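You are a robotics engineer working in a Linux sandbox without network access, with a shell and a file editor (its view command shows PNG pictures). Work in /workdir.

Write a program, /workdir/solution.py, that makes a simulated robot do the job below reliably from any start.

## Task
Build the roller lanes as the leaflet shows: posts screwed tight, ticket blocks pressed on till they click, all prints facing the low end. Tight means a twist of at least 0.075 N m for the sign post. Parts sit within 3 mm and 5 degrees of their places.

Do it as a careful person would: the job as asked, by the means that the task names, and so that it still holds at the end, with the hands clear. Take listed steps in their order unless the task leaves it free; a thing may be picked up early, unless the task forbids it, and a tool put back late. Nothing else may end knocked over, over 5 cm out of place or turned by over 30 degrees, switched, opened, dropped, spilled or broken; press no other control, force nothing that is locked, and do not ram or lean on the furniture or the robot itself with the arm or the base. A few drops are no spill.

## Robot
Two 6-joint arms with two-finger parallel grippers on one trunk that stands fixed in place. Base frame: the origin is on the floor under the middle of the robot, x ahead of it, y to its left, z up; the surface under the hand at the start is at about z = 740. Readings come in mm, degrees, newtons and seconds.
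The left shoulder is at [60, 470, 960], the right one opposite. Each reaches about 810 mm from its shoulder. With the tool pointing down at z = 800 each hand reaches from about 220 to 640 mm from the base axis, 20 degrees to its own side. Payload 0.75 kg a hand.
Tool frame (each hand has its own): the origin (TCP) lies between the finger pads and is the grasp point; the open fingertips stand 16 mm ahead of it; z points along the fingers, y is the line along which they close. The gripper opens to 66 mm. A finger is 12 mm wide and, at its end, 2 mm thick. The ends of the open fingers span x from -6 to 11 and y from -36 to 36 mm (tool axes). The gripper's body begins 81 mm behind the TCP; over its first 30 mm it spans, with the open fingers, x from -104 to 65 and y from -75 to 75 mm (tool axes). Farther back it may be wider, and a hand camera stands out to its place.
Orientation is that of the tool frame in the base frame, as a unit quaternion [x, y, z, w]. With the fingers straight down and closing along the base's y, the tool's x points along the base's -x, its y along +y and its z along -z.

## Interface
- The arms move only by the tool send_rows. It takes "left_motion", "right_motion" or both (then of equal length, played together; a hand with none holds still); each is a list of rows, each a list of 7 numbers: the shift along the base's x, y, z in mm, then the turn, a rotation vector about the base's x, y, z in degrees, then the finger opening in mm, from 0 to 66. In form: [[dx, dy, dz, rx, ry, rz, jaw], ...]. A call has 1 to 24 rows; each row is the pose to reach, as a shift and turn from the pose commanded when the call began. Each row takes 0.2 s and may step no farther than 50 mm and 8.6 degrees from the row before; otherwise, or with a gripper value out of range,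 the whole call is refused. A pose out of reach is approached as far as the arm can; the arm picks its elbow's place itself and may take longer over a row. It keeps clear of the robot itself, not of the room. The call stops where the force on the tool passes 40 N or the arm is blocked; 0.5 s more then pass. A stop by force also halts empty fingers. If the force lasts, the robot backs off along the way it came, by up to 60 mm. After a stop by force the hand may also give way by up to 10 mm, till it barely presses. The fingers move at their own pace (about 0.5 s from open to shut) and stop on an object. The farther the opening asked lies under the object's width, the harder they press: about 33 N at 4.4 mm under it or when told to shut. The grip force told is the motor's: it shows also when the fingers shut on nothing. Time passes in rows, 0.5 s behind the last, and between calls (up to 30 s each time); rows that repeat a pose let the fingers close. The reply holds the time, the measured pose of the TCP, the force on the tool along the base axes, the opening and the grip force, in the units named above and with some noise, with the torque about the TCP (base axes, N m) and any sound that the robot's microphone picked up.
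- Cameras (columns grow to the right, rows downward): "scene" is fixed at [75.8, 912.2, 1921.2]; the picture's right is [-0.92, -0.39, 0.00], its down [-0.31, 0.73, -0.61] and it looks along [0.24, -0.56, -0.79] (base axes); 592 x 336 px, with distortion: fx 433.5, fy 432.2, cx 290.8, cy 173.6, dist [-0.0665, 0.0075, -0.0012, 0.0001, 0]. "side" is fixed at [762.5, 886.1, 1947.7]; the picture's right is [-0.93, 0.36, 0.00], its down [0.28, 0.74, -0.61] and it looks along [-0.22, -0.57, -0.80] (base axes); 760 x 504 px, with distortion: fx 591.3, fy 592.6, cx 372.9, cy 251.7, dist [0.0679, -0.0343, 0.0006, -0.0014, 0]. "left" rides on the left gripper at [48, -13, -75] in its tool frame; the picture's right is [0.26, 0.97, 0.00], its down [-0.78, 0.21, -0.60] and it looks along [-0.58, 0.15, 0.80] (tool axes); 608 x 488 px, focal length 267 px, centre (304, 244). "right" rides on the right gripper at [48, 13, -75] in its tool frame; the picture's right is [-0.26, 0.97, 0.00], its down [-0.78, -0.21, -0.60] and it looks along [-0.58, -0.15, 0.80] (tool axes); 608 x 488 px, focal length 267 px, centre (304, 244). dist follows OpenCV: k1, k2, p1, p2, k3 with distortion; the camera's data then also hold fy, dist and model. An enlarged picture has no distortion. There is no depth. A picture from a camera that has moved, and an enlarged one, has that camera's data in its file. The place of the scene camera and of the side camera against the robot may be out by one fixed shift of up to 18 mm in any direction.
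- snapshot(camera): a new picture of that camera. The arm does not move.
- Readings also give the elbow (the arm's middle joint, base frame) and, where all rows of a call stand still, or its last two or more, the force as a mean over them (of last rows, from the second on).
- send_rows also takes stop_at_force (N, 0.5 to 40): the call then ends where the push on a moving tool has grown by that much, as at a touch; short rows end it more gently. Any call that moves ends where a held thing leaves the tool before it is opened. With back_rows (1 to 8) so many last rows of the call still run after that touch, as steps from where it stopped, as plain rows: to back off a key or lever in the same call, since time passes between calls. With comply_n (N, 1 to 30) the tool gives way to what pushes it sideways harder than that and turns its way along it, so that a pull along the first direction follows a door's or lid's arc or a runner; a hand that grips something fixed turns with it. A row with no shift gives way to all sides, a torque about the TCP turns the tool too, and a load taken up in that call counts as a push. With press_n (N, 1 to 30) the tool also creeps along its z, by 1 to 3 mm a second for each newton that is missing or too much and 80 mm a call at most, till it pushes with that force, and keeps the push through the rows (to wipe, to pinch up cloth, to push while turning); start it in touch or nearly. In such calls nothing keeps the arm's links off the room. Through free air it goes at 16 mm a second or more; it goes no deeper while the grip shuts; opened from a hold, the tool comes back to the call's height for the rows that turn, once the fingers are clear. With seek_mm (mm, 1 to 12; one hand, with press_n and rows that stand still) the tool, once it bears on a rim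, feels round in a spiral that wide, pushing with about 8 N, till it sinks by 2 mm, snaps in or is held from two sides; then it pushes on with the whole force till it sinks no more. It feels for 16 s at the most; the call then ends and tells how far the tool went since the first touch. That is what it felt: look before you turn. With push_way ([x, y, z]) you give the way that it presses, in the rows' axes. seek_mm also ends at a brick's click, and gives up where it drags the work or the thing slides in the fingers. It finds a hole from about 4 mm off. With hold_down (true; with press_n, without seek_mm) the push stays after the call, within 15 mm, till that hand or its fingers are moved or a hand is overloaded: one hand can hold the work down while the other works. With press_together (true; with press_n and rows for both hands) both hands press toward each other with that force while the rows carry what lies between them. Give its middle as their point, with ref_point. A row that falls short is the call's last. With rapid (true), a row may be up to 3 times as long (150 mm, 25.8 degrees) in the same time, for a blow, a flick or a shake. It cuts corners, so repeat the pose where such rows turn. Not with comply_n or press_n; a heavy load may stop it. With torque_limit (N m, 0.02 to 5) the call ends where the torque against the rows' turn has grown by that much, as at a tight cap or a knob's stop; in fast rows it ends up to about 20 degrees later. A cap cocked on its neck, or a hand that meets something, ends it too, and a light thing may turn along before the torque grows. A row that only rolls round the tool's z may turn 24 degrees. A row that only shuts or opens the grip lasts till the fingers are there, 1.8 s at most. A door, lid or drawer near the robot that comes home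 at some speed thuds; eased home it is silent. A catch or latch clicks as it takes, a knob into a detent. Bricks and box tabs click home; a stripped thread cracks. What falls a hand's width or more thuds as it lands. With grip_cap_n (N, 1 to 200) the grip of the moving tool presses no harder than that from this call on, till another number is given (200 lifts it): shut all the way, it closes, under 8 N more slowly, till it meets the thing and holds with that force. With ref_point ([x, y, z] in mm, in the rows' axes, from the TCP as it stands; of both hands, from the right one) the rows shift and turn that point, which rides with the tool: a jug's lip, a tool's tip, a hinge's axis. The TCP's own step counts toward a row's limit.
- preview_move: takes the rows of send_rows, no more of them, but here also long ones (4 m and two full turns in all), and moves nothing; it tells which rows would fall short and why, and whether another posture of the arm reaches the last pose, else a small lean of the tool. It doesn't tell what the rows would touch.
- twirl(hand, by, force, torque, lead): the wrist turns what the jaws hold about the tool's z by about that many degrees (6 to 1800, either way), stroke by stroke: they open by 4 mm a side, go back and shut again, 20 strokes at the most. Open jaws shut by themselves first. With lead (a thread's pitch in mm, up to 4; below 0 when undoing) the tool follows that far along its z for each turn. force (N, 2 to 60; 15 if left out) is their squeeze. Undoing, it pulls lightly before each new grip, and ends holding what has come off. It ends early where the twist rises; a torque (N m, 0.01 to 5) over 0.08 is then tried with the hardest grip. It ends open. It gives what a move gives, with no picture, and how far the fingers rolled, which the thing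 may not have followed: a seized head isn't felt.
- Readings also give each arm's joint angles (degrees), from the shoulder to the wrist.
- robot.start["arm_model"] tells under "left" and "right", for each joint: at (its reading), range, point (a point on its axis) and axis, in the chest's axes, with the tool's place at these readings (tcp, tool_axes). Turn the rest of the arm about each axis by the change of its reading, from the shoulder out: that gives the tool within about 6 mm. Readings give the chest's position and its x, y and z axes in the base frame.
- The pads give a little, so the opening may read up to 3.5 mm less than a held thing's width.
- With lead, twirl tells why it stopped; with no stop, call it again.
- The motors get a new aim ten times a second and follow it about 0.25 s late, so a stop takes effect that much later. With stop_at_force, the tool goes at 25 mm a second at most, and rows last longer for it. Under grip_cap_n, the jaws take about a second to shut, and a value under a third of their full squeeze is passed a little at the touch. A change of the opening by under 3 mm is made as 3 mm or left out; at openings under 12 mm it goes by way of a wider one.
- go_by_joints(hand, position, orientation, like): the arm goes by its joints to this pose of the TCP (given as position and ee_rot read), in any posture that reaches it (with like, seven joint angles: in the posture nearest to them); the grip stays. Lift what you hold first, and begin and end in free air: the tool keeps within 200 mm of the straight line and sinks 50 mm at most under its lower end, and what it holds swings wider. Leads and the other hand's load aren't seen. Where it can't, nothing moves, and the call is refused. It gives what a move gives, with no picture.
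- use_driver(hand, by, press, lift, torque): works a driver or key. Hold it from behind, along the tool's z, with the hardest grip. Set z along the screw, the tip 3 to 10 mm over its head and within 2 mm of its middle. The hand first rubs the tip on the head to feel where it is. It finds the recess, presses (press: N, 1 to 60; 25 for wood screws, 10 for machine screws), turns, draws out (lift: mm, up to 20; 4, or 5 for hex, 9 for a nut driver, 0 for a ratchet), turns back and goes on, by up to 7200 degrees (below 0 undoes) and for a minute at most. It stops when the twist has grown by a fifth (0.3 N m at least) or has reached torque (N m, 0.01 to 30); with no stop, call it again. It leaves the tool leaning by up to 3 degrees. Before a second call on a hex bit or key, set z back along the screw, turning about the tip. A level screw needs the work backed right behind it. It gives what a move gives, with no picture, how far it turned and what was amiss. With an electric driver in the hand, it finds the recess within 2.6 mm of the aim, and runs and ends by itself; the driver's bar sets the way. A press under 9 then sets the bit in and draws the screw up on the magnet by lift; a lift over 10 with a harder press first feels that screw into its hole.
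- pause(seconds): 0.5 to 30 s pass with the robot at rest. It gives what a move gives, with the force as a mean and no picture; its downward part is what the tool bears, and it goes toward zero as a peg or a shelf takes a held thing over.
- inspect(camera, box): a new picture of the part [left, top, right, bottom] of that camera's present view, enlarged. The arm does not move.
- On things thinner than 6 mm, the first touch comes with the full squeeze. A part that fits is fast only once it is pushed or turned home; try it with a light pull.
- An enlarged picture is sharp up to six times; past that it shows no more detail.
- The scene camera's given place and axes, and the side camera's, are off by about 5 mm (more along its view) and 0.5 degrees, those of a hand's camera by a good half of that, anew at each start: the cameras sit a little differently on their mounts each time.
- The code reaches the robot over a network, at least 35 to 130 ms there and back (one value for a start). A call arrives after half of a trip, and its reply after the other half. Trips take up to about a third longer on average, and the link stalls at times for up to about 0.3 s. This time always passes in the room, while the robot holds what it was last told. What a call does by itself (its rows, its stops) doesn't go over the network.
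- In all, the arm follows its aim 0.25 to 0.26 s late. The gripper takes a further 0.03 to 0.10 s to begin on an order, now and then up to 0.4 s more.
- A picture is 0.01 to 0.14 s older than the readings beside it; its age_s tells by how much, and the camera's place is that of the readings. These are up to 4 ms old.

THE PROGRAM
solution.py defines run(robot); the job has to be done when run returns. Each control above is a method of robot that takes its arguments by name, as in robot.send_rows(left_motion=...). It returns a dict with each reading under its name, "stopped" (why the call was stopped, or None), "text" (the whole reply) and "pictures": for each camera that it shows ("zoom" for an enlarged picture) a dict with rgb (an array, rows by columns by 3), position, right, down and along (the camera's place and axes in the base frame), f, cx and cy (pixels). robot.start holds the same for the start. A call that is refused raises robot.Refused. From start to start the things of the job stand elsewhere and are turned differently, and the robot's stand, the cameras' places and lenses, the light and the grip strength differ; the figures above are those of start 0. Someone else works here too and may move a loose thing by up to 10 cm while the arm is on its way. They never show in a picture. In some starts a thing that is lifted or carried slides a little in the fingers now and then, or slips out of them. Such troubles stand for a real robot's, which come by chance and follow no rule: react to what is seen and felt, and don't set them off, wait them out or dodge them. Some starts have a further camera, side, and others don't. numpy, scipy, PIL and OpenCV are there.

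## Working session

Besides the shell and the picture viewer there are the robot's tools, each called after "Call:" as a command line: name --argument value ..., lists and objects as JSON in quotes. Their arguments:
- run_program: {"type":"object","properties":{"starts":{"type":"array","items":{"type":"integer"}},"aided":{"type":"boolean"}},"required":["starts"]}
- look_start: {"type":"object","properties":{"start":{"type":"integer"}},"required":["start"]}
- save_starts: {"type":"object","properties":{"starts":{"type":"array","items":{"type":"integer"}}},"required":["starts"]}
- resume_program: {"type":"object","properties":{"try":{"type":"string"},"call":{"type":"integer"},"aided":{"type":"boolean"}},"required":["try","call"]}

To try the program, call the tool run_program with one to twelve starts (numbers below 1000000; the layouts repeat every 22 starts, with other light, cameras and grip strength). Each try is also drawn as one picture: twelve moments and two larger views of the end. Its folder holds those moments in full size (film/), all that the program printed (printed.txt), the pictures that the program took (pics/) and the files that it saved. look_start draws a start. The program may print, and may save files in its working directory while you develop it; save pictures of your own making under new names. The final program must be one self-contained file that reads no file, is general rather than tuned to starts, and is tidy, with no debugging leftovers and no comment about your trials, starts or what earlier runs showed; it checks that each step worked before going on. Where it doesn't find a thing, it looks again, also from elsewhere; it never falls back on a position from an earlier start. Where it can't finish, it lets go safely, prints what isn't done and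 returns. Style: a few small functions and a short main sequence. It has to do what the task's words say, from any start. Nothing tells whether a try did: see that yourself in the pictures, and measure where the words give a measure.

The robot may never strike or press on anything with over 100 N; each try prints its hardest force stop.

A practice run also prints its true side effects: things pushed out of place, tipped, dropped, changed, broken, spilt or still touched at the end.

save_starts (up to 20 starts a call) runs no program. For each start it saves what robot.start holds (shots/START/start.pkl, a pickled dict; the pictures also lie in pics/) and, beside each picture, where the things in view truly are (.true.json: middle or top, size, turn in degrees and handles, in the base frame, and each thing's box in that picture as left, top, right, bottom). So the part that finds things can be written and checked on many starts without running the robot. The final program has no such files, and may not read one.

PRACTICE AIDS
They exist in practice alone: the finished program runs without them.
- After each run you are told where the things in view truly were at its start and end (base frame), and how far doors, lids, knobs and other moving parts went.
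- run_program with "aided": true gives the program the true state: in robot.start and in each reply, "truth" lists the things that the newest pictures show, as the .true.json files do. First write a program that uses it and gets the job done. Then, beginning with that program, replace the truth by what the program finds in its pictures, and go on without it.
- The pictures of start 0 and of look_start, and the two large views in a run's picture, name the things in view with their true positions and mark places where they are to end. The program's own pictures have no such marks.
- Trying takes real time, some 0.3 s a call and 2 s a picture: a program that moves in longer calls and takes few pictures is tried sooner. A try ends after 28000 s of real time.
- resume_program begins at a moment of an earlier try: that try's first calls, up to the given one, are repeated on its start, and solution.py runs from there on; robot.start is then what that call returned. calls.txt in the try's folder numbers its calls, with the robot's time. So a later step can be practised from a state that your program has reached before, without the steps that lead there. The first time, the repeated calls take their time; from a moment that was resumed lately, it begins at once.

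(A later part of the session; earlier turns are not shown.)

```bash
cd /workdir && cat src/f_calib.py src/g_world.py src/h_find.py
```

```text
# ---------------------------------------------------------------- calibration

def calibrate(arms, sights, deck):
    """Joint offsets, camera mounts and the deck's pose that agree with all sights of the deck.

    A sight is a view, the deck's pose in its camera and the weights of that pose.
    """
    usual = np.tile(np.r_[np.full(6, 3.0), np.full(3, 3.0), np.full(3, 0.3)], len(arms))

    def misfit(values):
        for arm, own in zip(arms, values[3:].reshape(-1, 12)):
            arm.offsets, arm.mount_error = own[:6], own[6:]
        where = flat(*values[:2], DECK_TOP, values[2])
        misses = [weights @ step_of(inverse(view.camera @ seen) @ where) for view, seen, weights in sights]
        return np.concatenate([m / (1 + m @ m / 60) ** 0.25 for m in misses] + [values[3:] / usual])

    first = np.concatenate([deck[:2, 3], [yaw_of(deck)], *(np.r_[arm.offsets, arm.mount_error] for arm in arms)])
    values = least_squares(misfit, first, method="lm", xtol=1e-5, ftol=1e-5).x
    misses = misfit(values)[:6 * len(sights)].reshape(-1, 6)
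    return flat(*values[:2], DECK_TOP, values[2]), length(misses)


def sight_of(view, fit):
    scatter = np.linalg.inv(fit.knowledge) + np.diag(np.repeat([0.25, 0.05], 3) ** 2)
    return view, inverse(view.camera) @ fit.place, np.linalg.cholesky(np.linalg.inv(scatter)).T


# ---------------------------------------------------------------- the things on the table

PALM_SPANS = [((-30, 30), (-75, 75), (-111, -78)), ((-28, 28), (-58, 58), (-78, -62)), ((-104, -30), (-25, 25), (-135, -81)),
              ((30, 66), (-32, 32), (-100, -64)), ((-42, 42), (-42, 42), (-235, -111))]
PALM = Shape([corners(*spans) for spans in PALM_SPANS])
PALM_POINTS = np.vstack([corners(*(np.linspace(a, b, (b - a) // 26 + 2) for a, b in spans)) for spans in PALM_SPANS])


@lru_cache(maxsize=32)
def hand(opening):
    return fingers(opening) + PALM


def apart(one, here, other, there):
    """About how far two shapes are from each other."""
    into = inverse(here) @ there
    return min(one.distance(carry(into, other.cloud)).min(), other.distance(carry(inverse(into), one.cloud)).min())


def spins(axis, step):
    return np.array([pose(by=axis * degrees) for degrees in range(0, 360, step)])


def pinch(points, axis, width, depth, cost=0.0, rolls=(np.eye(4),)):
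    """Grips that close along an axis, from all sides: the tool's pose, the point held, the width and a cost."""
    first = np.cross(axis, Z if axis[2] == 0 else X)
    frame = pose(by=np.column_stack([first, axis, np.cross(first, axis)]))
    flips = spins(Z, 180) if len(rolls) == 1 else [np.eye(4)]
    return [(roll @ pose(point) @ frame @ flip @ tilt @ pose((-2.5, 0, -depth)), point, width, cost)
            for point in points for roll in rolls for flip in flips for tilt in spins(Y, 10)]


class Kind:
    """A sort of thing: its shape, its colours, how it can lie, its way into its seat, its grips and symmetries.

    The way is the height at which it enters, the height under which it is home, and the push that it may need.
    A mark is a patch on a face (its middle and two half sides) that bears a print or a hole (1) or is plain (-1).
    """

    def __init__(self, name, shape, colours, rests=(0 * X,), way=(0, 0, 0), grips=(), same=(np.eye(4),), marks=()):
        self.name, self.shape, self.colours, (self.entry, self.home, self.push) = name, shape, colours.split(), way
        self.same, self.marks, self.unusual = np.array(same), marks, 0.25 * (name == "header")
        self.middle = (shape.cloud.min(0) + shape.cloud.max(0)) / 2
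        self.rests = [pose(by=by) @ pose(-self.middle) for by in rests]
        self.rests = [shifted(rest, -carry(rest, shape.cloud)[:, 2].min() * UP) for rest in self.rests]
        self.grips, self.points, self.widths, self.costs = (np.array([grip[k] for grip in grips]) for k in range(4))

    @cached_property
    def likeness(self):
        """For each grip a number that it shares with those that the part's symmetry makes the same."""
        return ((self.same[:, None] @ self.grips).reshape(len(self.same), -1, 16) @ np.sqrt(np.arange(2, 18))).min(0).round(3)

    def opening(self, k, play=12):
        return min(self.widths[k] + play, 66)

    @lru_cache(maxsize=None)
    def fits(self, k):
        """Whether the open hand in this grip stays clear of the part itself."""
        return apart(hand(self.opening(k)), self.grips[k], self.shape, np.eye(4)) > 1.5


ROLLS, SPINS = spins(X, 15), spins(Z, 15)
BLOCK_GRIPS = (pinch([(0, 0, 21)], Y, 18, 6) + pinch([(x, 0, 24) for x in (-18, -9, 0, 9, 18)], Y, 18, 8, 0.4)
               + pinch([(x, 0, 16) for x in (-18, 0, 18)], Z, 32, 11, 0.2)
               + pinch([(x, y, 16) for x in (-18, 0, 18) for y in (-4, 4)], Z, 32, 11, 0.7)
               + pinch([(x, y, 16) for x in (-24, 24) for y in (-3, 3)], Z, 32, 11, 1.2)
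               + pinch([(0, y, 16) for y in (-3, 3)], X, 60, 11, 2))
BLOCK_MARKS = [((0, -9, 16), 24 * X, 12 * Z, 1), ((0, 9, 16), 12 * Z, 24 * X, -1),
               ((0, 0, 0), 5 * Y, 9 * X, 1), ((0, 0, 32), 9 * X, 5 * Y, -1)]
KINDS = {kind.name: kind for kind in (
    Kind("deck", DECK, "dark grey"),
    Kind("mat", MAT, "blue white"),
    Kind("holder", HOLDER, "blue grey dark red"),
    Kind("post", POST, "grey white dark", [90 * X], (11.5, 7.5, 7), same=SPINS,
         grips=pinch([(0, 0, 70)], Y, 15, 6, 0, SPINS) + pinch([(0, 0, 92), (0, 0, 44)], Y, 15, 6, 0.3, SPINS)),
    Kind("rail", RAIL, "grey dark", [90 * Y, -90 * Y], (11, 2.5, 8),
         grips=pinch([(0, 12, 27), (0, -36, 22)], X, 16, 5) + pinch([(0, 60, 32), (0, -78, 42)], X, 16, 5, 0.8)
         + pinch([(0, 12, 20)], Z, 40, 10, 1)),
    Kind("roller", ROLLER, "white", way=(24.5, 9, 0), same=np.concatenate([ROLLS, ROLLS @ flat(0, 0, 0, 180)]),
         grips=pinch([(0, 0, 0)], Y, 22, 9.5, 0, ROLLS) + pinch([(0, 0, 0)], Y, 22, 13, 0.5, ROLLS)
         + pinch([(-22, 0, 0), (22, 0, 0)], Y, 22, 13, 0.8, ROLLS)),
    Kind("stop", STOP, "red", [90 * X], (50.5, 9, 0), same=spins(Z, 180),
         grips=pinch([(0, 0, 42)], Y, 9, 7) + pinch([(-24, 0, 42), (24, 0, 42)], Y, 9, 7, 0.8)
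         + pinch([(-30, 0, 30), (0, 0, 30), (30, 0, 30)], Z, 60, 14, 1)),
    Kind("yellow block", BLOCK, "yellow", [0 * X, 90 * X, 90 * Y], (12, 5, 6), BLOCK_GRIPS, marks=BLOCK_MARKS),
    Kind("orange block", BLOCK, "orange", [0 * X, 90 * X, 90 * Y], (12, 5, 6), BLOCK_GRIPS, marks=BLOCK_MARKS),
    Kind("header", HEADER, "navy", [0 * X, 90 * X, -122 * X], (19, 8, 0),
         marks=[((0, -14, 25), 75 * X, 12 * Z, 1), ((0, -10, 34), 8 * Z, 75 * X, -1)],
         grips=pinch([(0, -12, 34)], Y, 4, 4) + pinch([(-35, -12, 34), (35, -12, 34)], Y, 4, 4, 0.5)
         + pinch([(-70, -12, 34), (70, -12, 34)], Y, 4, 4, 1.2) + pinch([(x, -8, 25) for x in (-40, 0, 40)], Z, 50, 10, 1)
         + pinch([(x, -12, 43) for x in (-50, 0, 50)], Y, 4, 6, 1.5)))}


class Thing:
    """A part or a fixture; one that sits in a fixture or a hand has its pose given in that one's frame."""

    def __init__(self, kind, local, fixture=None):
        self.kind, self.shape, self.local, self.fixture = kind, kind.shape, local, fixture
        self.examined, self.fast = not kind.marks, False

    @property
    def place(self):
        return self.fixture.place @ self.local if self.fixture else self.local

    @property
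    def middle(self):
        return carry(self.place, self.kind.middle)


CORNER, CELL, SIZE = np.array([100.0, -850.0]), 2.0, np.array([425, 850])
GRID = np.dstack([*np.meshgrid(*(CORNER[k] + CELL * np.arange(SIZE[k]) for k in (0, 1))), np.zeros(SIZE[::-1])])


def cells(points):
    return np.rint((points[..., :2] - CORNER) / CELL).clip(0, SIZE - 1).astype(np.int32)


def grown(image, by):
    return cv2.dilate(image, cv2.getStructuringElement(cv2.MORPH_ELLIPSE, (2 * round(by / CELL) + 1,) * 2))


def heights(things, ground=TABLE):
    result = np.full(SIZE[::-1], ground, np.float32)
    solids = [carry(thing.place, solid) for thing in things for solid in thing.shape.solids]
    for solid in sorted(solids, key=lambda s: s[:, 2].max()):
        cv2.fillConvexPoly(result, cv2.convexHull(cells(solid)), solid[:, 2].max())
    return result


class Relief:
    """The heights of things over the table and the shapes in the air, for a quick test of where a hand may be."""

    def __init__(self, things, ground, aloft=()):
        tops = heights(things, ground)
        self.tops, self.aloft = {margin: grown(tops, margin) for margin in (0, 2, 4, 10)}, aloft

    def room(self, points, margin=10):
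        """How far some points keep above all that is there, or within a margin beside them."""
        column, row = cells(points).T
        above = points[:, 2] - self.tops[margin][row, column]
        return min([above.min()] + [shape.distance(carry(inverse(at), points)).min() for shape, at in self.aloft])

    def admits(self, tool, opening, least=0.5, margin=2):
        return (self.room(carry(tool, fingers(opening).cloud), margin) > least
                and self.room(carry(tool, PALM_POINTS), 10 if margin else 4) > 5)


# ---------------------------------------------------------------- finding things

def mosaic(views, colours, z):
    """How much of some colours the views show over each cell of the table, at a height."""
    total, weight, grid = 0.0, 1e-16, np.float32(GRID + z * UP)
    for view in views:
        into = np.float32(inverse(view.camera))
        seen = cv2.transform(grid, into[:3])
        at = np.float32(view.pixels(seen))
        masks = np.uint8(np.dstack([view.clear, np.any([view.colours[colour] for colour in colours], 0)]))
        clear, coloured = cv2.split(cv2.remap(masks, at, None, cv2.INTER_NEAREST))
        trust = clear * (seen[..., 2] > 15) / np.einsum("ijk,ijk->ij", seen, seen) ** 2
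        total, weight = total + trust * coloured, weight + trust
    return np.float32(total / weight)


def patches(mask, least, area):
    """The parts of a mask that are at least so wide and so large."""
    wide = grown(1 - grown(1 - np.uint8(mask), least / 2), least / 2)
    _, labels, stats, _ = cv2.connectedComponentsWithStats(wide)
    return wide * (stats[labels, cv2.CC_STAT_AREA] * CELL ** 2 > area)


def filled(points, size=SIZE):
    return cv2.fillConvexPoly(np.zeros(size[::-1], np.float32), cv2.convexHull(np.int32(points)), 1)


def best_cover(mask, points):
    """The flat pose at which the outline of some points covers a mask best, with least of the mask around it."""
    half, best = int(length(points[:, :2]).max() / CELL) + 8, (-np.inf, None)
    for yaw in np.arange(0, 180, 6):
        inside = filled(np.rint(carry(flat(0, 0, 0, yaw), points)[:, :2] / CELL + half), (2 * half + 1,) * 2)
        around = grown(inside, 14) - grown(inside, 4)
        score = cv2.filter2D(mask, -1, inside / inside.sum() - 0.8 * around / around.sum(), borderType=0)
        at = np.unravel_index(score.argmax(), score.shape)
        if score[at] > best[0]:
            best = score[at], flat(*GRID[at], yaw)
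    return best


def facing(camera, place, mark):
    """How squarely a camera looks at a mark."""
    middle, across, up, _ = mark
    return unit(carry(inverse(place), camera[:3, 3]) - middle) @ unit(np.cross(across, up))


def marks_agree(view, kind, place):
    """From 1 down to -1 for each mark in view: whether prints and holes show where they should, and only there."""
    total, grid = 0.0, lattice((1, 1), (15, 15))
    for mark in kind.marks:
        middle, across, up, sign = mark
        seen = carry(inverse(view.camera) @ place, middle + grid @ [across, up])
        shown = view.shows(seen)
        if facing(view.camera, place, mark) > 0.3 and shown.mean() > 0.75:
            light = view.pick(view.smooth, view.pixels(seen[shown]))[:, :2].sum(1)
            ramp = np.c_[grid[shown], np.ones(len(light))]
            dim, bright = np.percentile(light / (ramp @ np.linalg.lstsq(ramp, light, rcond=None)[0]), [12, 85])
            total += sign * np.clip((1 - dim / bright - 0.11) / 0.06, -1, 1)
    return total


def best_fit(views, shape, guess, steps, spread, hiders=(), reaches=(8, 5, 3, 2, 2)):
    starts = [guess] + scan(views[0], shape, guess, steps, hiders, 2)
    return max((Fit(views, shape, start, spread, reaches, hiders) for start in starts), key=lambda fit: fit.count)


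def consensus(views, kind, shape, base, rest, hiders):
    """How well the nearest views show a thing that rests near a base, and the pose that they give it."""
    def worth(view):
        seen = carry(inverse(view.camera) @ base @ rest, shape.cloud)
        return view.shows(seen).mean() ** 2 / length(seen).mean()

    views, steps = sorted(views, key=worth)[-3:], lattice((10, 10, 0, 0, 0, 4), (9, 9, 1, 1, 1, 3))
    fits = [best_fit([view], shape.at(rest), base, steps, (4, 4, 3, 1, 2, 3), hiders, (5, 3, 2)) for view in views]
    weights = np.array([fit.count * fit.share for fit in fits]) + 1e-6
    shares = [fit.share + 0.1 * marks_agree(view, kind, fit.place @ rest) for view, fit in zip(views, fits)]
    step = np.average([step_of(inverse(base) @ fit.place) for fit in fits], 0, weights)
    return np.average(shares, weights=weights), stepped(base, step) @ rest


def locate(views, kind, shape, count, free, ground, hiders):
    """The places of so many things of a kind on the free cells of the table, or of as many as show."""
    outlines, places = [carry(rest, kind.shape.cloud) for rest in kind.rests], []
    masks = [mosaic(views, kind.colours, TABLE + np.clip(14, top / 2, top)) for top in np.max(outlines, 1)[:, 2]]
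    for _ in range(count + 3):
        found = []
        for rest, points, mask in zip(kind.rests, outlines, masks):
            cover, where = best_cover(mask * free, points)
            under = filled(cells(carry(where, points)))
            for flip in (0, 180) if cover > 0.3 else ():
                base = where @ flat(0, 0, np.average(ground, weights=under), flip)
                share, place = consensus(views, kind, shape, base, rest, hiders)
                found.append((share + 0.2 * cover - kind.unusual * (rest is not kind.rests[0]), place, under))
        if not found or sum(score > 0.88 for score, _ in places) == count:
            break
        score, place, under = max(found, key=lambda f: f[0])
        free = free * (1 - grown(under, 2))
        places.append((score, place))
    say("  locate", kind.name, np.array([score for score, _ in places]))
    return [place for score, place in sorted(places, key=lambda p: -p[0])[:count] if score > 0.68]
```

```bash
cd /workdir && cat src/i_plan.py src/j_bench.py
```

```text
# ---------------------------------------------------------------- planning

Grip = namedtuple("Grip", "arm k nudge opening")
DEAR = 7.0
NUDGES = np.array(list(itertools.product((0, -15, 15, -30, 30, -45, 45), (0, -8, 8, -20, 20, -32, 32, -44, 44, -54, 54))))


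def strain(arm, tools, lift=0.0):
    """What tool poses cost an arm: leaning, the ends of its range and earlier mishaps count, out of reach is endless."""
    lean, costs = angle(tools[..., :3, 2], -UP), np.full(tools.shape[:-2], np.inf)
    near = (lean < 75) & (arm.stretch(tools) < REACH)
    if near.any():
        spare = np.minimum(arm.spare(tools[near]), arm.spare(pose(lift * UP) @ tools[near]) + 3)
        costs[near] = np.where(spare > 3, (lean[near] / 40) ** 2 + 6 / spare.clip(1), np.inf)
    for mishap in arm.mishaps:
        costs += 1.5 * (length((tools - mishap)[..., :3, 3]) < 90) * (abs(tools - mishap)[..., :3, :3].max((-2, -1)) < 0.3)
    return costs


def cheapest(costs, limit=DEAR):
    """The indices of an array's entries under a limit, the least first."""
    under = np.argwhere(costs < limit)
    return [tuple(index) for index in under[np.argsort(costs[costs < limit], kind="stable")]]


def raised(arm, tool, by):
    """A pose higher up, drawn in toward the shoulder as far as the reach needs it."""
    tool = shifted(tool, by * UP)
    inward = unit((arm.shoulder - tool[:3, 3]) * [1, 1, 0])
    while arm.stretch(tool) > REACH - 2 and length((arm.shoulder - tool[:3, 3])[:2]) > 200:
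        tool = shifted(tool, 2 * inward)
    return tool


def askew(kind, place, k, nudge):
    """The tool poses of some grips, turned about the point held: round the upright, and rolled across the jaws."""
    tools, points = place @ kind.grips[k], carry(place, kind.points[k])
    tools[..., :3, 3] -= points
    tools[..., :3, :] = turn(nudge[0] * UP) @ turn(nudge[1] * unit(np.cross(tools[..., :3, 1], UP))) @ tools[..., :3, :]
    tools[..., :3, 3] += points
    return tools


class Takes:
    """The ways for an arm to take a part. A loose part may be met askew, as the closing fingers swing it into line."""

    def __init__(self, arm, thing, relief, nudged):
        self.arm, self.thing, self.relief = arm, thing, relief
        kind, place = thing.kind, thing.place
        self.nudges = NUDGES if nudged and not thing.fixture else NUDGES[:1]
        self.costs = np.full((len(self.nudges), len(kind.grips)), np.inf)
        axes = place[2, :3] @ kind.grips[:, :3, :3]
        ks = np.flatnonzero((axes[:, 2] < -0.2) & (abs(axes[:, 1]) < 0.6))
        for costs, nudge in zip(self.costs, self.nudges):
            costs[ks] = strain(arm, askew(kind, place, ks, nudge), 10) + kind.costs[ks] + length(nudge) / 20

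    def grip(self, n, k):
        """This way as a grip, or None where the hand has no room."""
        kind, place, nudge = self.thing.kind, self.thing.place, self.nudges[n]
        tool, slant = askew(kind, place, k, nudge), 0.6 * abs(nudge[0]) + 0.4 * abs(nudge[1]) * (kind.name != "roller")
        for play, least in ((12, -2.5), (5, -3)) if n else ((12, 0.5),):
            opening = kind.opening(k, play + round(slant))
            if (self.relief.admits(tool, opening, least) and self.relief.admits(backed(tool, 20), opening) and kind.fits(k)
                    and (not n or self.swings(tool, opening, k, nudge))):
                return Grip(self.arm, k, nudge, opening)

    def swings(self, tool, opening, k, nudge):
        """Whether the fingers get round the part as it lies, and it has room to swing into line."""
        kind, place = self.thing.kind, self.thing.place
        swung = carry(askew(kind, place, k, nudge * [1, 0]) @ inverse(kind.grips[k]), kind.shape.cloud)
        return self.relief.room(swung[swung[:, 2] > TABLE + 12], 2) > -8 and apart(hand(opening), tool, kind.shape, place) > 1.4


class Sets:
    """What it costs an arm to set a part down, in each grip, at the best of some places."""

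    def __init__(self, arm, kind, places, relief):
        self.arm, self.kind, self.places, self.relief = arm, kind, places, relief
        self.costs = strain(arm, places[:, None] @ kind.grips, kind.entry + 15) + kind.costs
        self.least, self.tried = self.costs.min(0), set()

    def cost(self, k):
        while (n := self.costs[:, k].argmin(), k) not in self.tried and self.costs[n, k] < DEAR:
            self.tried.add((n, k))
            tool, opening = self.places[n] @ self.kind.grips[k], self.kind.opening(k, 7)
            free = self.relief.admits(tool, opening) and self.kind.fits(k)
            self.costs[n, k] += 0.7 * (not self.relief.admits(tool, opening, 3, 4)) if free else np.inf
        self.least[k] = self.costs[n, k] if self.costs[n, k] < DEAR else np.inf
        return self.least[k]


class Relay:
    """What it costs an arm to hand a part on to the arm that sets it down, in each grip."""

    def __init__(self, arm, onward):
        self.arm, self.kind, self.onward, self.relief = arm, onward.kind, onward, onward.relief
        self.least, self.known = self.kind.costs + onward.least.min() + 2.5, {}

    def cost(self, k):
        kind = self.kind
        if kind.likeness[k] not in self.known and len(self.known) < 60 and kind.fits(k):
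            self.known[kind.likeness[k]] = 2 + meeting(self.arm, inverse(kind.grips[k]), kind.widths[k], self.onward, 3)[0]
        return self.known.get(kind.likeness[k], np.inf)


@lru_cache(maxsize=2)
def offers(arm):
    """Tool poses in which an arm can hold a part out to the other one, and their costs."""
    tools = np.array([pointing((x, arm.sign * 15, 985), heading, lean, -arm.sign * toward) for x in (270, 350)
                      for heading in range(0, 360, 20) for lean in (15, 35, 55, 72) for toward in range(0, 181, 30)])
    spare = np.minimum(arm.spare(tools), arm.spare(tools @ pose((0, 0, -60))))
    return tools[spare > 8], 6 / spare[spare > 8]


def meeting(giver, hold, width, onward, tries=15):
    """The best way to pass a held part to the other hand: its cost, the giver's pose and the taker's grip."""
    taker, kind, (tools, costs), best = onward.arm, onward.kind, offers(giver), (np.inf, None, None)
    takings = hold @ kind.grips
    splay = angle(takings[:, :3, 2], Z)
    elsewhere = length(carry(hold, kind.points) - (2.5, 0, 8)) > 14
    awkward = np.where(elsewhere & (splay > 55), ((splay - 100) / 60) ** 2, np.inf)
    for k, in cheapest(awkward + onward.least, 2 * DEAR)[:600]:
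        if awkward[k] + onward.least[k] > best[0] or not tries:
            break
        if all(apart(hand(round(width)), np.eye(4), hand(opening), backed(takings[k], by)) > 7
               for opening, by in ((kind.opening(k), 0), (66, 55))):
            spare = np.minimum(taker.spare(tools @ takings[k]), taker.spare(tools @ backed(takings[k], 70)))
            gap = giver.sign * (tools @ [0, 0, -HAND, 1] - tools @ takings[k] @ [0, 0, -HAND, 1])[:, 1]
            total = np.where((spare > 8) & (gap > 170), costs + 6 / spare.clip(1) + 60 / gap.clip(1), np.inf) + awkward[k]
            free = (n for n, in cheapest(total) if onward.relief.admits(tools[n], width, 30)
                    and onward.relief.admits(tools[n] @ takings[k], 66, 30))
            n = next(free, None)
            cost = np.inf if n is None else total[n] + onward.cost(k)
            tries -= cost < np.inf
            if cost < best[0]:
                best = cost, tools[n], k
    return best


def plan(take, onward, limit):
    """The cost and the grip of the cheapest way under a limit to take a part and pass it on, or set it down."""
    best, floor = (limit, None), take.costs + onward.least
    for n, k in cheapest(floor, limit):
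        if floor[n, k] > best[0] - 0.3:
            break
        grip = take.grip(n, k) if take.costs[n, k] + onward.least[k] < best[0] else None
        if grip and take.costs[n, k] + onward.cost(k) < best[0]:
            best = take.costs[n, k] + onward.cost(k), grip
    return best


def travel(arm, goal, relief, load):
    """Swings an arm to a pose, over or round whatever is in between."""
    points = np.vstack([fingers(round(arm.width)).cloud[::3], PALM_POINTS, load[::2]])
    ends = [relief.room(carry(tool, points)) for tool in (arm.tool, goal)]
    asides = [(0, up) for up in range(0, 300, 50)] + [(90, 0), (90, 90)]
    for away, back in sorted(itertools.product(asides, repeat=2), key=np.sum):
        marks = [raised(arm, backed(tool, by), up) for tool, (by, up) in ((arm.tool, away), (goal, back)) if by or up]
        joints = arm.joints(np.array([arm.tool, *marks, goal]))
        path = np.vstack([np.linspace(a, b, 14) for a, b in zip(joints, joints[1:])])
        if (all(arm.spare(mark) > 0 for mark in marks)
                and all(relief.room(carry(arm.forward(q), points)) > min(25, min(ends) - 3) for q in path)):
            return arm.swing(*marks, goal)
    raise Trouble("no free way for the %s hand" % arm.side)


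# ---------------------------------------------------------------- knowing the table

STOCK = ([("rail", flat(x, 0, 0)) for x in (0, 50, 100)] + [("post", flat(x, 40, 0)) for x in (160, 215)]
         + [("stop", flat(185, y, -12)) for y in (-35, -85)])
COUNTS = {"deck": 1, "mat": 1, "holder": 1, "yellow block": 1, "orange block": 1, "header": 1, "roller": 8,
          "rail": 3, "post": 2, "stop": 2}
SURVEY = [(270, 430, 0), (420, 430, 0), (500, 420, 22), (480, 150, 22), (410, 160, 0), (270, 150, 0)]


class Bench:
    """The two arms and all that is known of the table."""

    def __init__(self, robot):
        self.robot, self.arms = robot, [Arm(robot, "left"), Arm(robot, "right")]
        self.things, self.ground, self.table, self.troubles = [], TABLE, None, 0

    def other(self, arm):
        return self.arms[arm is self.arms[0]]

    def all(self, name):
        return [thing for thing in self.things if thing.kind.name == name]

    def one(self, name):
        for thing in self.all(name):
            return thing
        raise Trouble("the %s is not to be seen" % name)

    def seated(self, name, seat):
        return next((thing for thing in self.all(name) if thing.fixture is self.one("deck")
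                     and length((thing.local - seat)[:3, 3]) < 1), None)

    def held(self, arm):
        return next((thing for thing in self.things if thing.fixture is arm), None)

    def lying(self, *without):
        return [thing for thing in self.things if thing not in without and thing.fixture not in (*self.arms, *without)]

    def loose(self):
        return [thing for thing in self.things if thing.kind.entry and not thing.fixture]

    def relief(self, *without):
        return Relief(self.lying(*without), self.ground)

    def hiders(self, near, *without):
        return [(thing.shape, thing.place) for thing in self.lying(*without) if length(thing.middle - near) < 200]

    def whole(self, fixture, *without):
        """A fixture's shape with all that sits in it."""
        return sum((thing.shape.at(thing.local) for thing in self.things
                    if thing.fixture is fixture and thing not in without), fixture.shape)

    def go(self, arm, goal):
        other, load = self.other(arm), self.held(arm)
        aloft = [(hand(round(other.width)), other.tool)] + [(t.shape, t.place) for t in self.things if t.fixture is other]
        travel(arm, goal, Relief(self.lying(), self.ground, aloft),
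               carry(load.local, load.shape.cloud) if load else np.empty((0, 3)))

    def park(self, arm):
        if length(arm.miss(arm.home)) > 30:
            self.go(arm, arm.home)


def snap(arm, part=None):
    reply = arm.robot.inspect(camera=arm.side, box=list(part)) if part else arm.robot.snapshot(camera=arm.side)
    return View(arm, reply["pictures"]["zoom" if part else arm.side])


def level(where, z):
    return flat(*where[:2, 3], z, yaw_of(where))


def viewpoint(arm, target, heading, lean, toward, distance):
    """A tool pose whose camera sees a target over the finger tips."""
    tool = pointing((0, 0, 0), heading, lean, toward)
    return shifted(tool, target - tool[:3, :3] @ (arm.lens[:3, 3] + distance * unit([-0.32, 0.08 * arm.sign, 1])))


def tour(bench, poses):
    """Pictures from some poses for each arm, while the other one keeps away."""
    views = []
    for arm in bench.arms:
        bench.park(bench.other(arm))
        for tool in poses(arm):
            bench.go(arm, tool)
            views.append(snap(arm).behind(bench.held(arm)))
    return views


def overview(bench):
    return tour(bench, lambda arm: [raised(arm, pointing((x, arm.sign * y, 1090), 0, lean), 0) for x, y, lean in SURVEY])


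def table_in(views):
    """The cells that show wood, and those of the whole table top."""
    wood = mosaic(views, ["wood"], TABLE) > 0.5
    return wood, filled(np.argwhere(patches(wood, 14, 16000))[:, ::-1])


def round_about(arm, deck):
    """Ten unlike poses from which an arm's camera sees the deck."""
    draws = np.random.default_rng(2).uniform((-50, -50, -200, 0, -110, 230), (50, 50, 70, 35, 20, 400), (1500, 6))
    tools = (viewpoint(arm, deck[:3, 3] + (x, y, 0), arm.sign * heading, lean, arm.sign * toward, distance)
             for x, y, heading, lean, toward, distance in draws)
    tools = itertools.islice((tool for tool in tools if tool[2, 3] > 930 and tool[0, 3] < 600 and arm.spare(tool) > 8), 10)
    return sorted(tools, key=lambda tool: arm.joints(tool)[5])


def learn_arms(bench, views):
    """Calibrates both arms on the deck, which some first views show."""
    outline = carry(KINDS["deck"].rests[0], DECK.cloud)
    deck = level(best_cover(mosaic(views, KINDS["deck"].colours, DECK_TOP) * table_in(views)[1], outline)[1], DECK_TOP)
    views, free = tour(bench, lambda arm: round_about(arm, deck)), (20, 20, 20, 5, 5, 5)
    for steps in (lattice((48, 48, 0, 0, 0, 8), (29, 29, 1, 1, 1, 5)), lattice((12, 12, 0, 0, 0, 2), (9, 9, 1, 1, 1, 3))):
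        fits = [best_fit([view], DECK, deck, steps, free, reaches=(16, 10, 6, 4, 3, 2, 2)) for view in views]
        turned = [Fit([view], DECK, fit.place @ flat(0, 0, 0, 180), free, (4, 3, 2)) for view, fit in zip(views, fits)]
        say("  flip", sum(fit.count for fit in fits), sum(fit.count for fit in turned), np.array([fit.share for fit in fits]))
        if sum(fit.count for fit in turned) > sum(fit.count for fit in fits):
            fits, deck = turned, deck @ flat(0, 0, 0, 180)
        sights = [sight_of(view, fit) for view, fit in zip(views, fits) if fit.share > 0.6]
        if min(sum(view.arm is arm for view, _, _ in sights) for arm in bench.arms) < 3:
            raise Trouble("the deck is not to be seen")
        deck, misses = calibrate(bench.arms, sights, deck)
        say("  calibrated", misses)


def take_stock(bench, views):
    """Finds the fixtures, the loose parts and, as rising ground, whatever else stands on the table."""
    wood, bench.table = table_in(views)
    free, ground = bench.table, heights([])
    bench.things = [thing for thing in bench.things if thing.fixture or thing.kind.name in ("deck", "holder")]
    for name, count in COUNTS.items():
        kind, known = KINDS[name], bench.all(name)
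        if name == "yellow block":
            strange = patches(free * ~wood * (grown(ground, 10) == TABLE), 60, 20000)
            bench.ground = TABLE + 2 * CELL * cv2.distanceTransform(strange, cv2.DIST_L2, 3)
            free = bench.table * (1 - grown(strange, 6))
        if name in ("deck", "holder"):
            find_fixture(bench, views, kind, free * (ground == TABLE))
        elif count > len(known):
            taken = heights([thing for thing in bench.lying() if thing.kind.name != "mat"]) > TABLE
            hiders = [(thing.shape, thing.place) for thing in bench.lying()]
            bench.things += [Thing(kind, place)
                             for place in locate(views, kind, kind.shape, count - len(known), free * ~taken, ground, hiders)]
        if name in ("deck", "mat", "holder"):
            ground = heights(bench.all(name), ground)


def find_fixture(bench, views, kind, free):
    if not bench.all(kind.name):
        bench.things.append(Thing(kind, np.eye(4)))
        bench.things += [Thing(KINDS[name], seat, bench.things[-1]) for name, seat in STOCK if kind.name == "holder"]
    fixture = bench.one(kind.name)
    places = locate(views, kind, bench.whole(fixture), 1, free, heights([]), ())
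    if not places:
        raise Trouble("the %s is not to be seen" % kind.name)
    fixture.local = level(places[0], DECK_TOP if kind.name == "deck" else HOLDER_TOP)


def wider_view(bench, view, shape, place):
    """A picture from a pose near by that shows more of a shape; the hand comes back after it."""
    arm, here, trial = view.arm, view.tool, copy(view)

    def worth(tool):
        trial.read = arm.joints(tool) - arm.offsets
        shown = min(len(trial.samples(shape, place)[0]), 450)
        return shown - length((tool - here)[:3, 3]) / 2 - 4 * length(turn_of(tool @ inverse(here)))

    tools = [shifted(here, step[:3] + 80 * UP) @ pose(by=step[3] * Y) for step in lattice((80, 80, 25, 20), (3, 3, 2, 3))]
    bench.go(arm, max((tool for tool in tools if arm.spare(tool) > 3), key=worth, default=here))
    view = snap(arm).behind(bench.held(arm))
    bench.go(arm, here)
    return view


def sight_fixture(bench, view, fixture):
    """A fixture's pose as a hand's camera shows it, which cancels the arm's own error there."""
    shape, views = bench.whole(fixture), [view.behind(bench.held(view.arm))]
    if len(views[0].samples(shape, fixture.place)[0]) < 220:
        views.insert(0, wider_view(bench, views[0], shape, fixture.place))
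    fit = best_fit(views, shape, fixture.place, lattice((9, 9, 0, 0, 0, 2), (9, 9, 1, 1, 1, 3)),
                   (2, 2, 2, 0.6, 0.6, 0.8), reaches=(10, 6, 4, 3, 2))
    say("  fixture", fixture.kind.name, len(views), "%.2f" % fit.share, fit.count, step_of(inverse(fixture.place) @ fit.place), fit.doubt)
    show(views, [(shape, fit.place)])
    if fit.share < 0.4:
        raise Trouble("the %s is not where it was" % fixture.kind.name)
    fixture.local = level(fit.place, fixture.local[2, 3])
    return fit.place


def sight_part(views, thing, hiders, spread=(4, 4, 2.5, 1.5, 1.5, 4)):
    """The pose of a loose part, or of one in the other hand."""
    guess = flat(*thing.middle, yaw_of(thing.place))
    shape = thing.shape.at(inverse(guess) @ thing.place)
    fit = best_fit(views, shape, guess, lattice((10, 10, 0, 0, 0, 8), (11, 11, 1, 1, 1, 5)), spread, hiders)
    say("  part", thing.kind.name, "%.2f" % fit.share, fit.count, step_of(inverse(guess) @ fit.place), fit.doubt)
    show(views, [(shape, fit.place)], hiders)
    if fit.share < 0.4:
        raise Trouble("the %s is not where it was" % thing.kind.name)
    return fit.place @ inverse(guess) @ thing.place


def sight_held(views, thing):
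    """Finds where a part really sits in the fingers: it can slide along the pads and swing between them."""
    shape, tool = thing.shape.at(thing.local), views[0].tool
    if views[0].width < 1.2:
        raise Trouble("the %s has slipped out" % thing.kind.name)
    for reach, counts in (((10, 0, 6, 0, 14, 0), (17, 1, 7, 1, 23, 1)), ((22, 0, 14, 0, 45, 0), (23, 1, 13, 1, 31, 1))):
        fit = best_fit(views, shape, tool, lattice(reach, counts), (3, 0.6, 3, 0.8, 4, 0.8), reaches=(10, 6, 4, 3, 2, 2))
        say("  held", thing.kind.name, "%.2f" % fit.share, fit.count, step_of(inverse(views[0].tool) @ fit.place), fit.doubt)
        if fit.share > 0.62:
            break
    show(views, [(shape, fit.place)])
    if fit.share < 0.4:
        raise Trouble("the %s can't be made out in the hand" % thing.kind.name)
    thing.local = inverse(tool) @ fit.place @ thing.local


def examine(bench, thing):
    """Reads from close by which way round a printed part lies."""
    kind, relief, looks = thing.kind, bench.relief(), []
    pairs = list(zip(kind.marks[::2], kind.marks[1::2]))
    for arm, heading, lean, toward in itertools.product(bench.arms, range(0, 360, 30), (0, 20, 40), range(0, 360, 45)):
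        tool = viewpoint(arm, thing.middle, heading, lean, toward, 230)
        square = min(max(facing(tool @ arm.lens, thing.place, mark) for mark in pair) for pair in pairs)
        if square > 0.35 and arm.spare(tool) > 6 and relief.admits(tool, 66, 25):
            looks.append((min(square, 0.65) - strain(arm, tool) / 20, arm, tool))
    for _, arm, tool in sorted(looks, key=lambda look: -look[0])[:40:min(len(looks) // 4 + 1, 10)]:
        bench.park(bench.other(arm))
        bench.go(arm, tool)
        column, row = carry(inverse(arm.lens) @ inverse(arm.tool), thing.middle)[:2] * 267 / 220 + (304, 244)
        half = 30 + 1.2 * length(kind.shape.cloud - kind.middle).max()
        view = snap(arm, np.clip([column - half, row - half, column + half, row + half], 0, [608, 488] * 2).astype(int).tolist())
        place = sight_part([view], thing, bench.hiders(thing.middle, thing))
        pivot = np.mean([mark[0] for mark in kind.marks[:2]], 0)
        twins = [place @ about(pivot, by) for by in (0 * Z, 180 * Z, 180 * X, 180 * Y)[:2 * len(pairs)]]
        scores = [marks_agree(view, kind, twin) for twin in twins]
        say("  marks", np.array(scores))
        if max(scores) > len(pairs) - 0.5:
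            thing.local, thing.examined = twins[np.argmax(scores)], True
            return
    raise Trouble("the print of the %s can't be made out" % kind.name)
```

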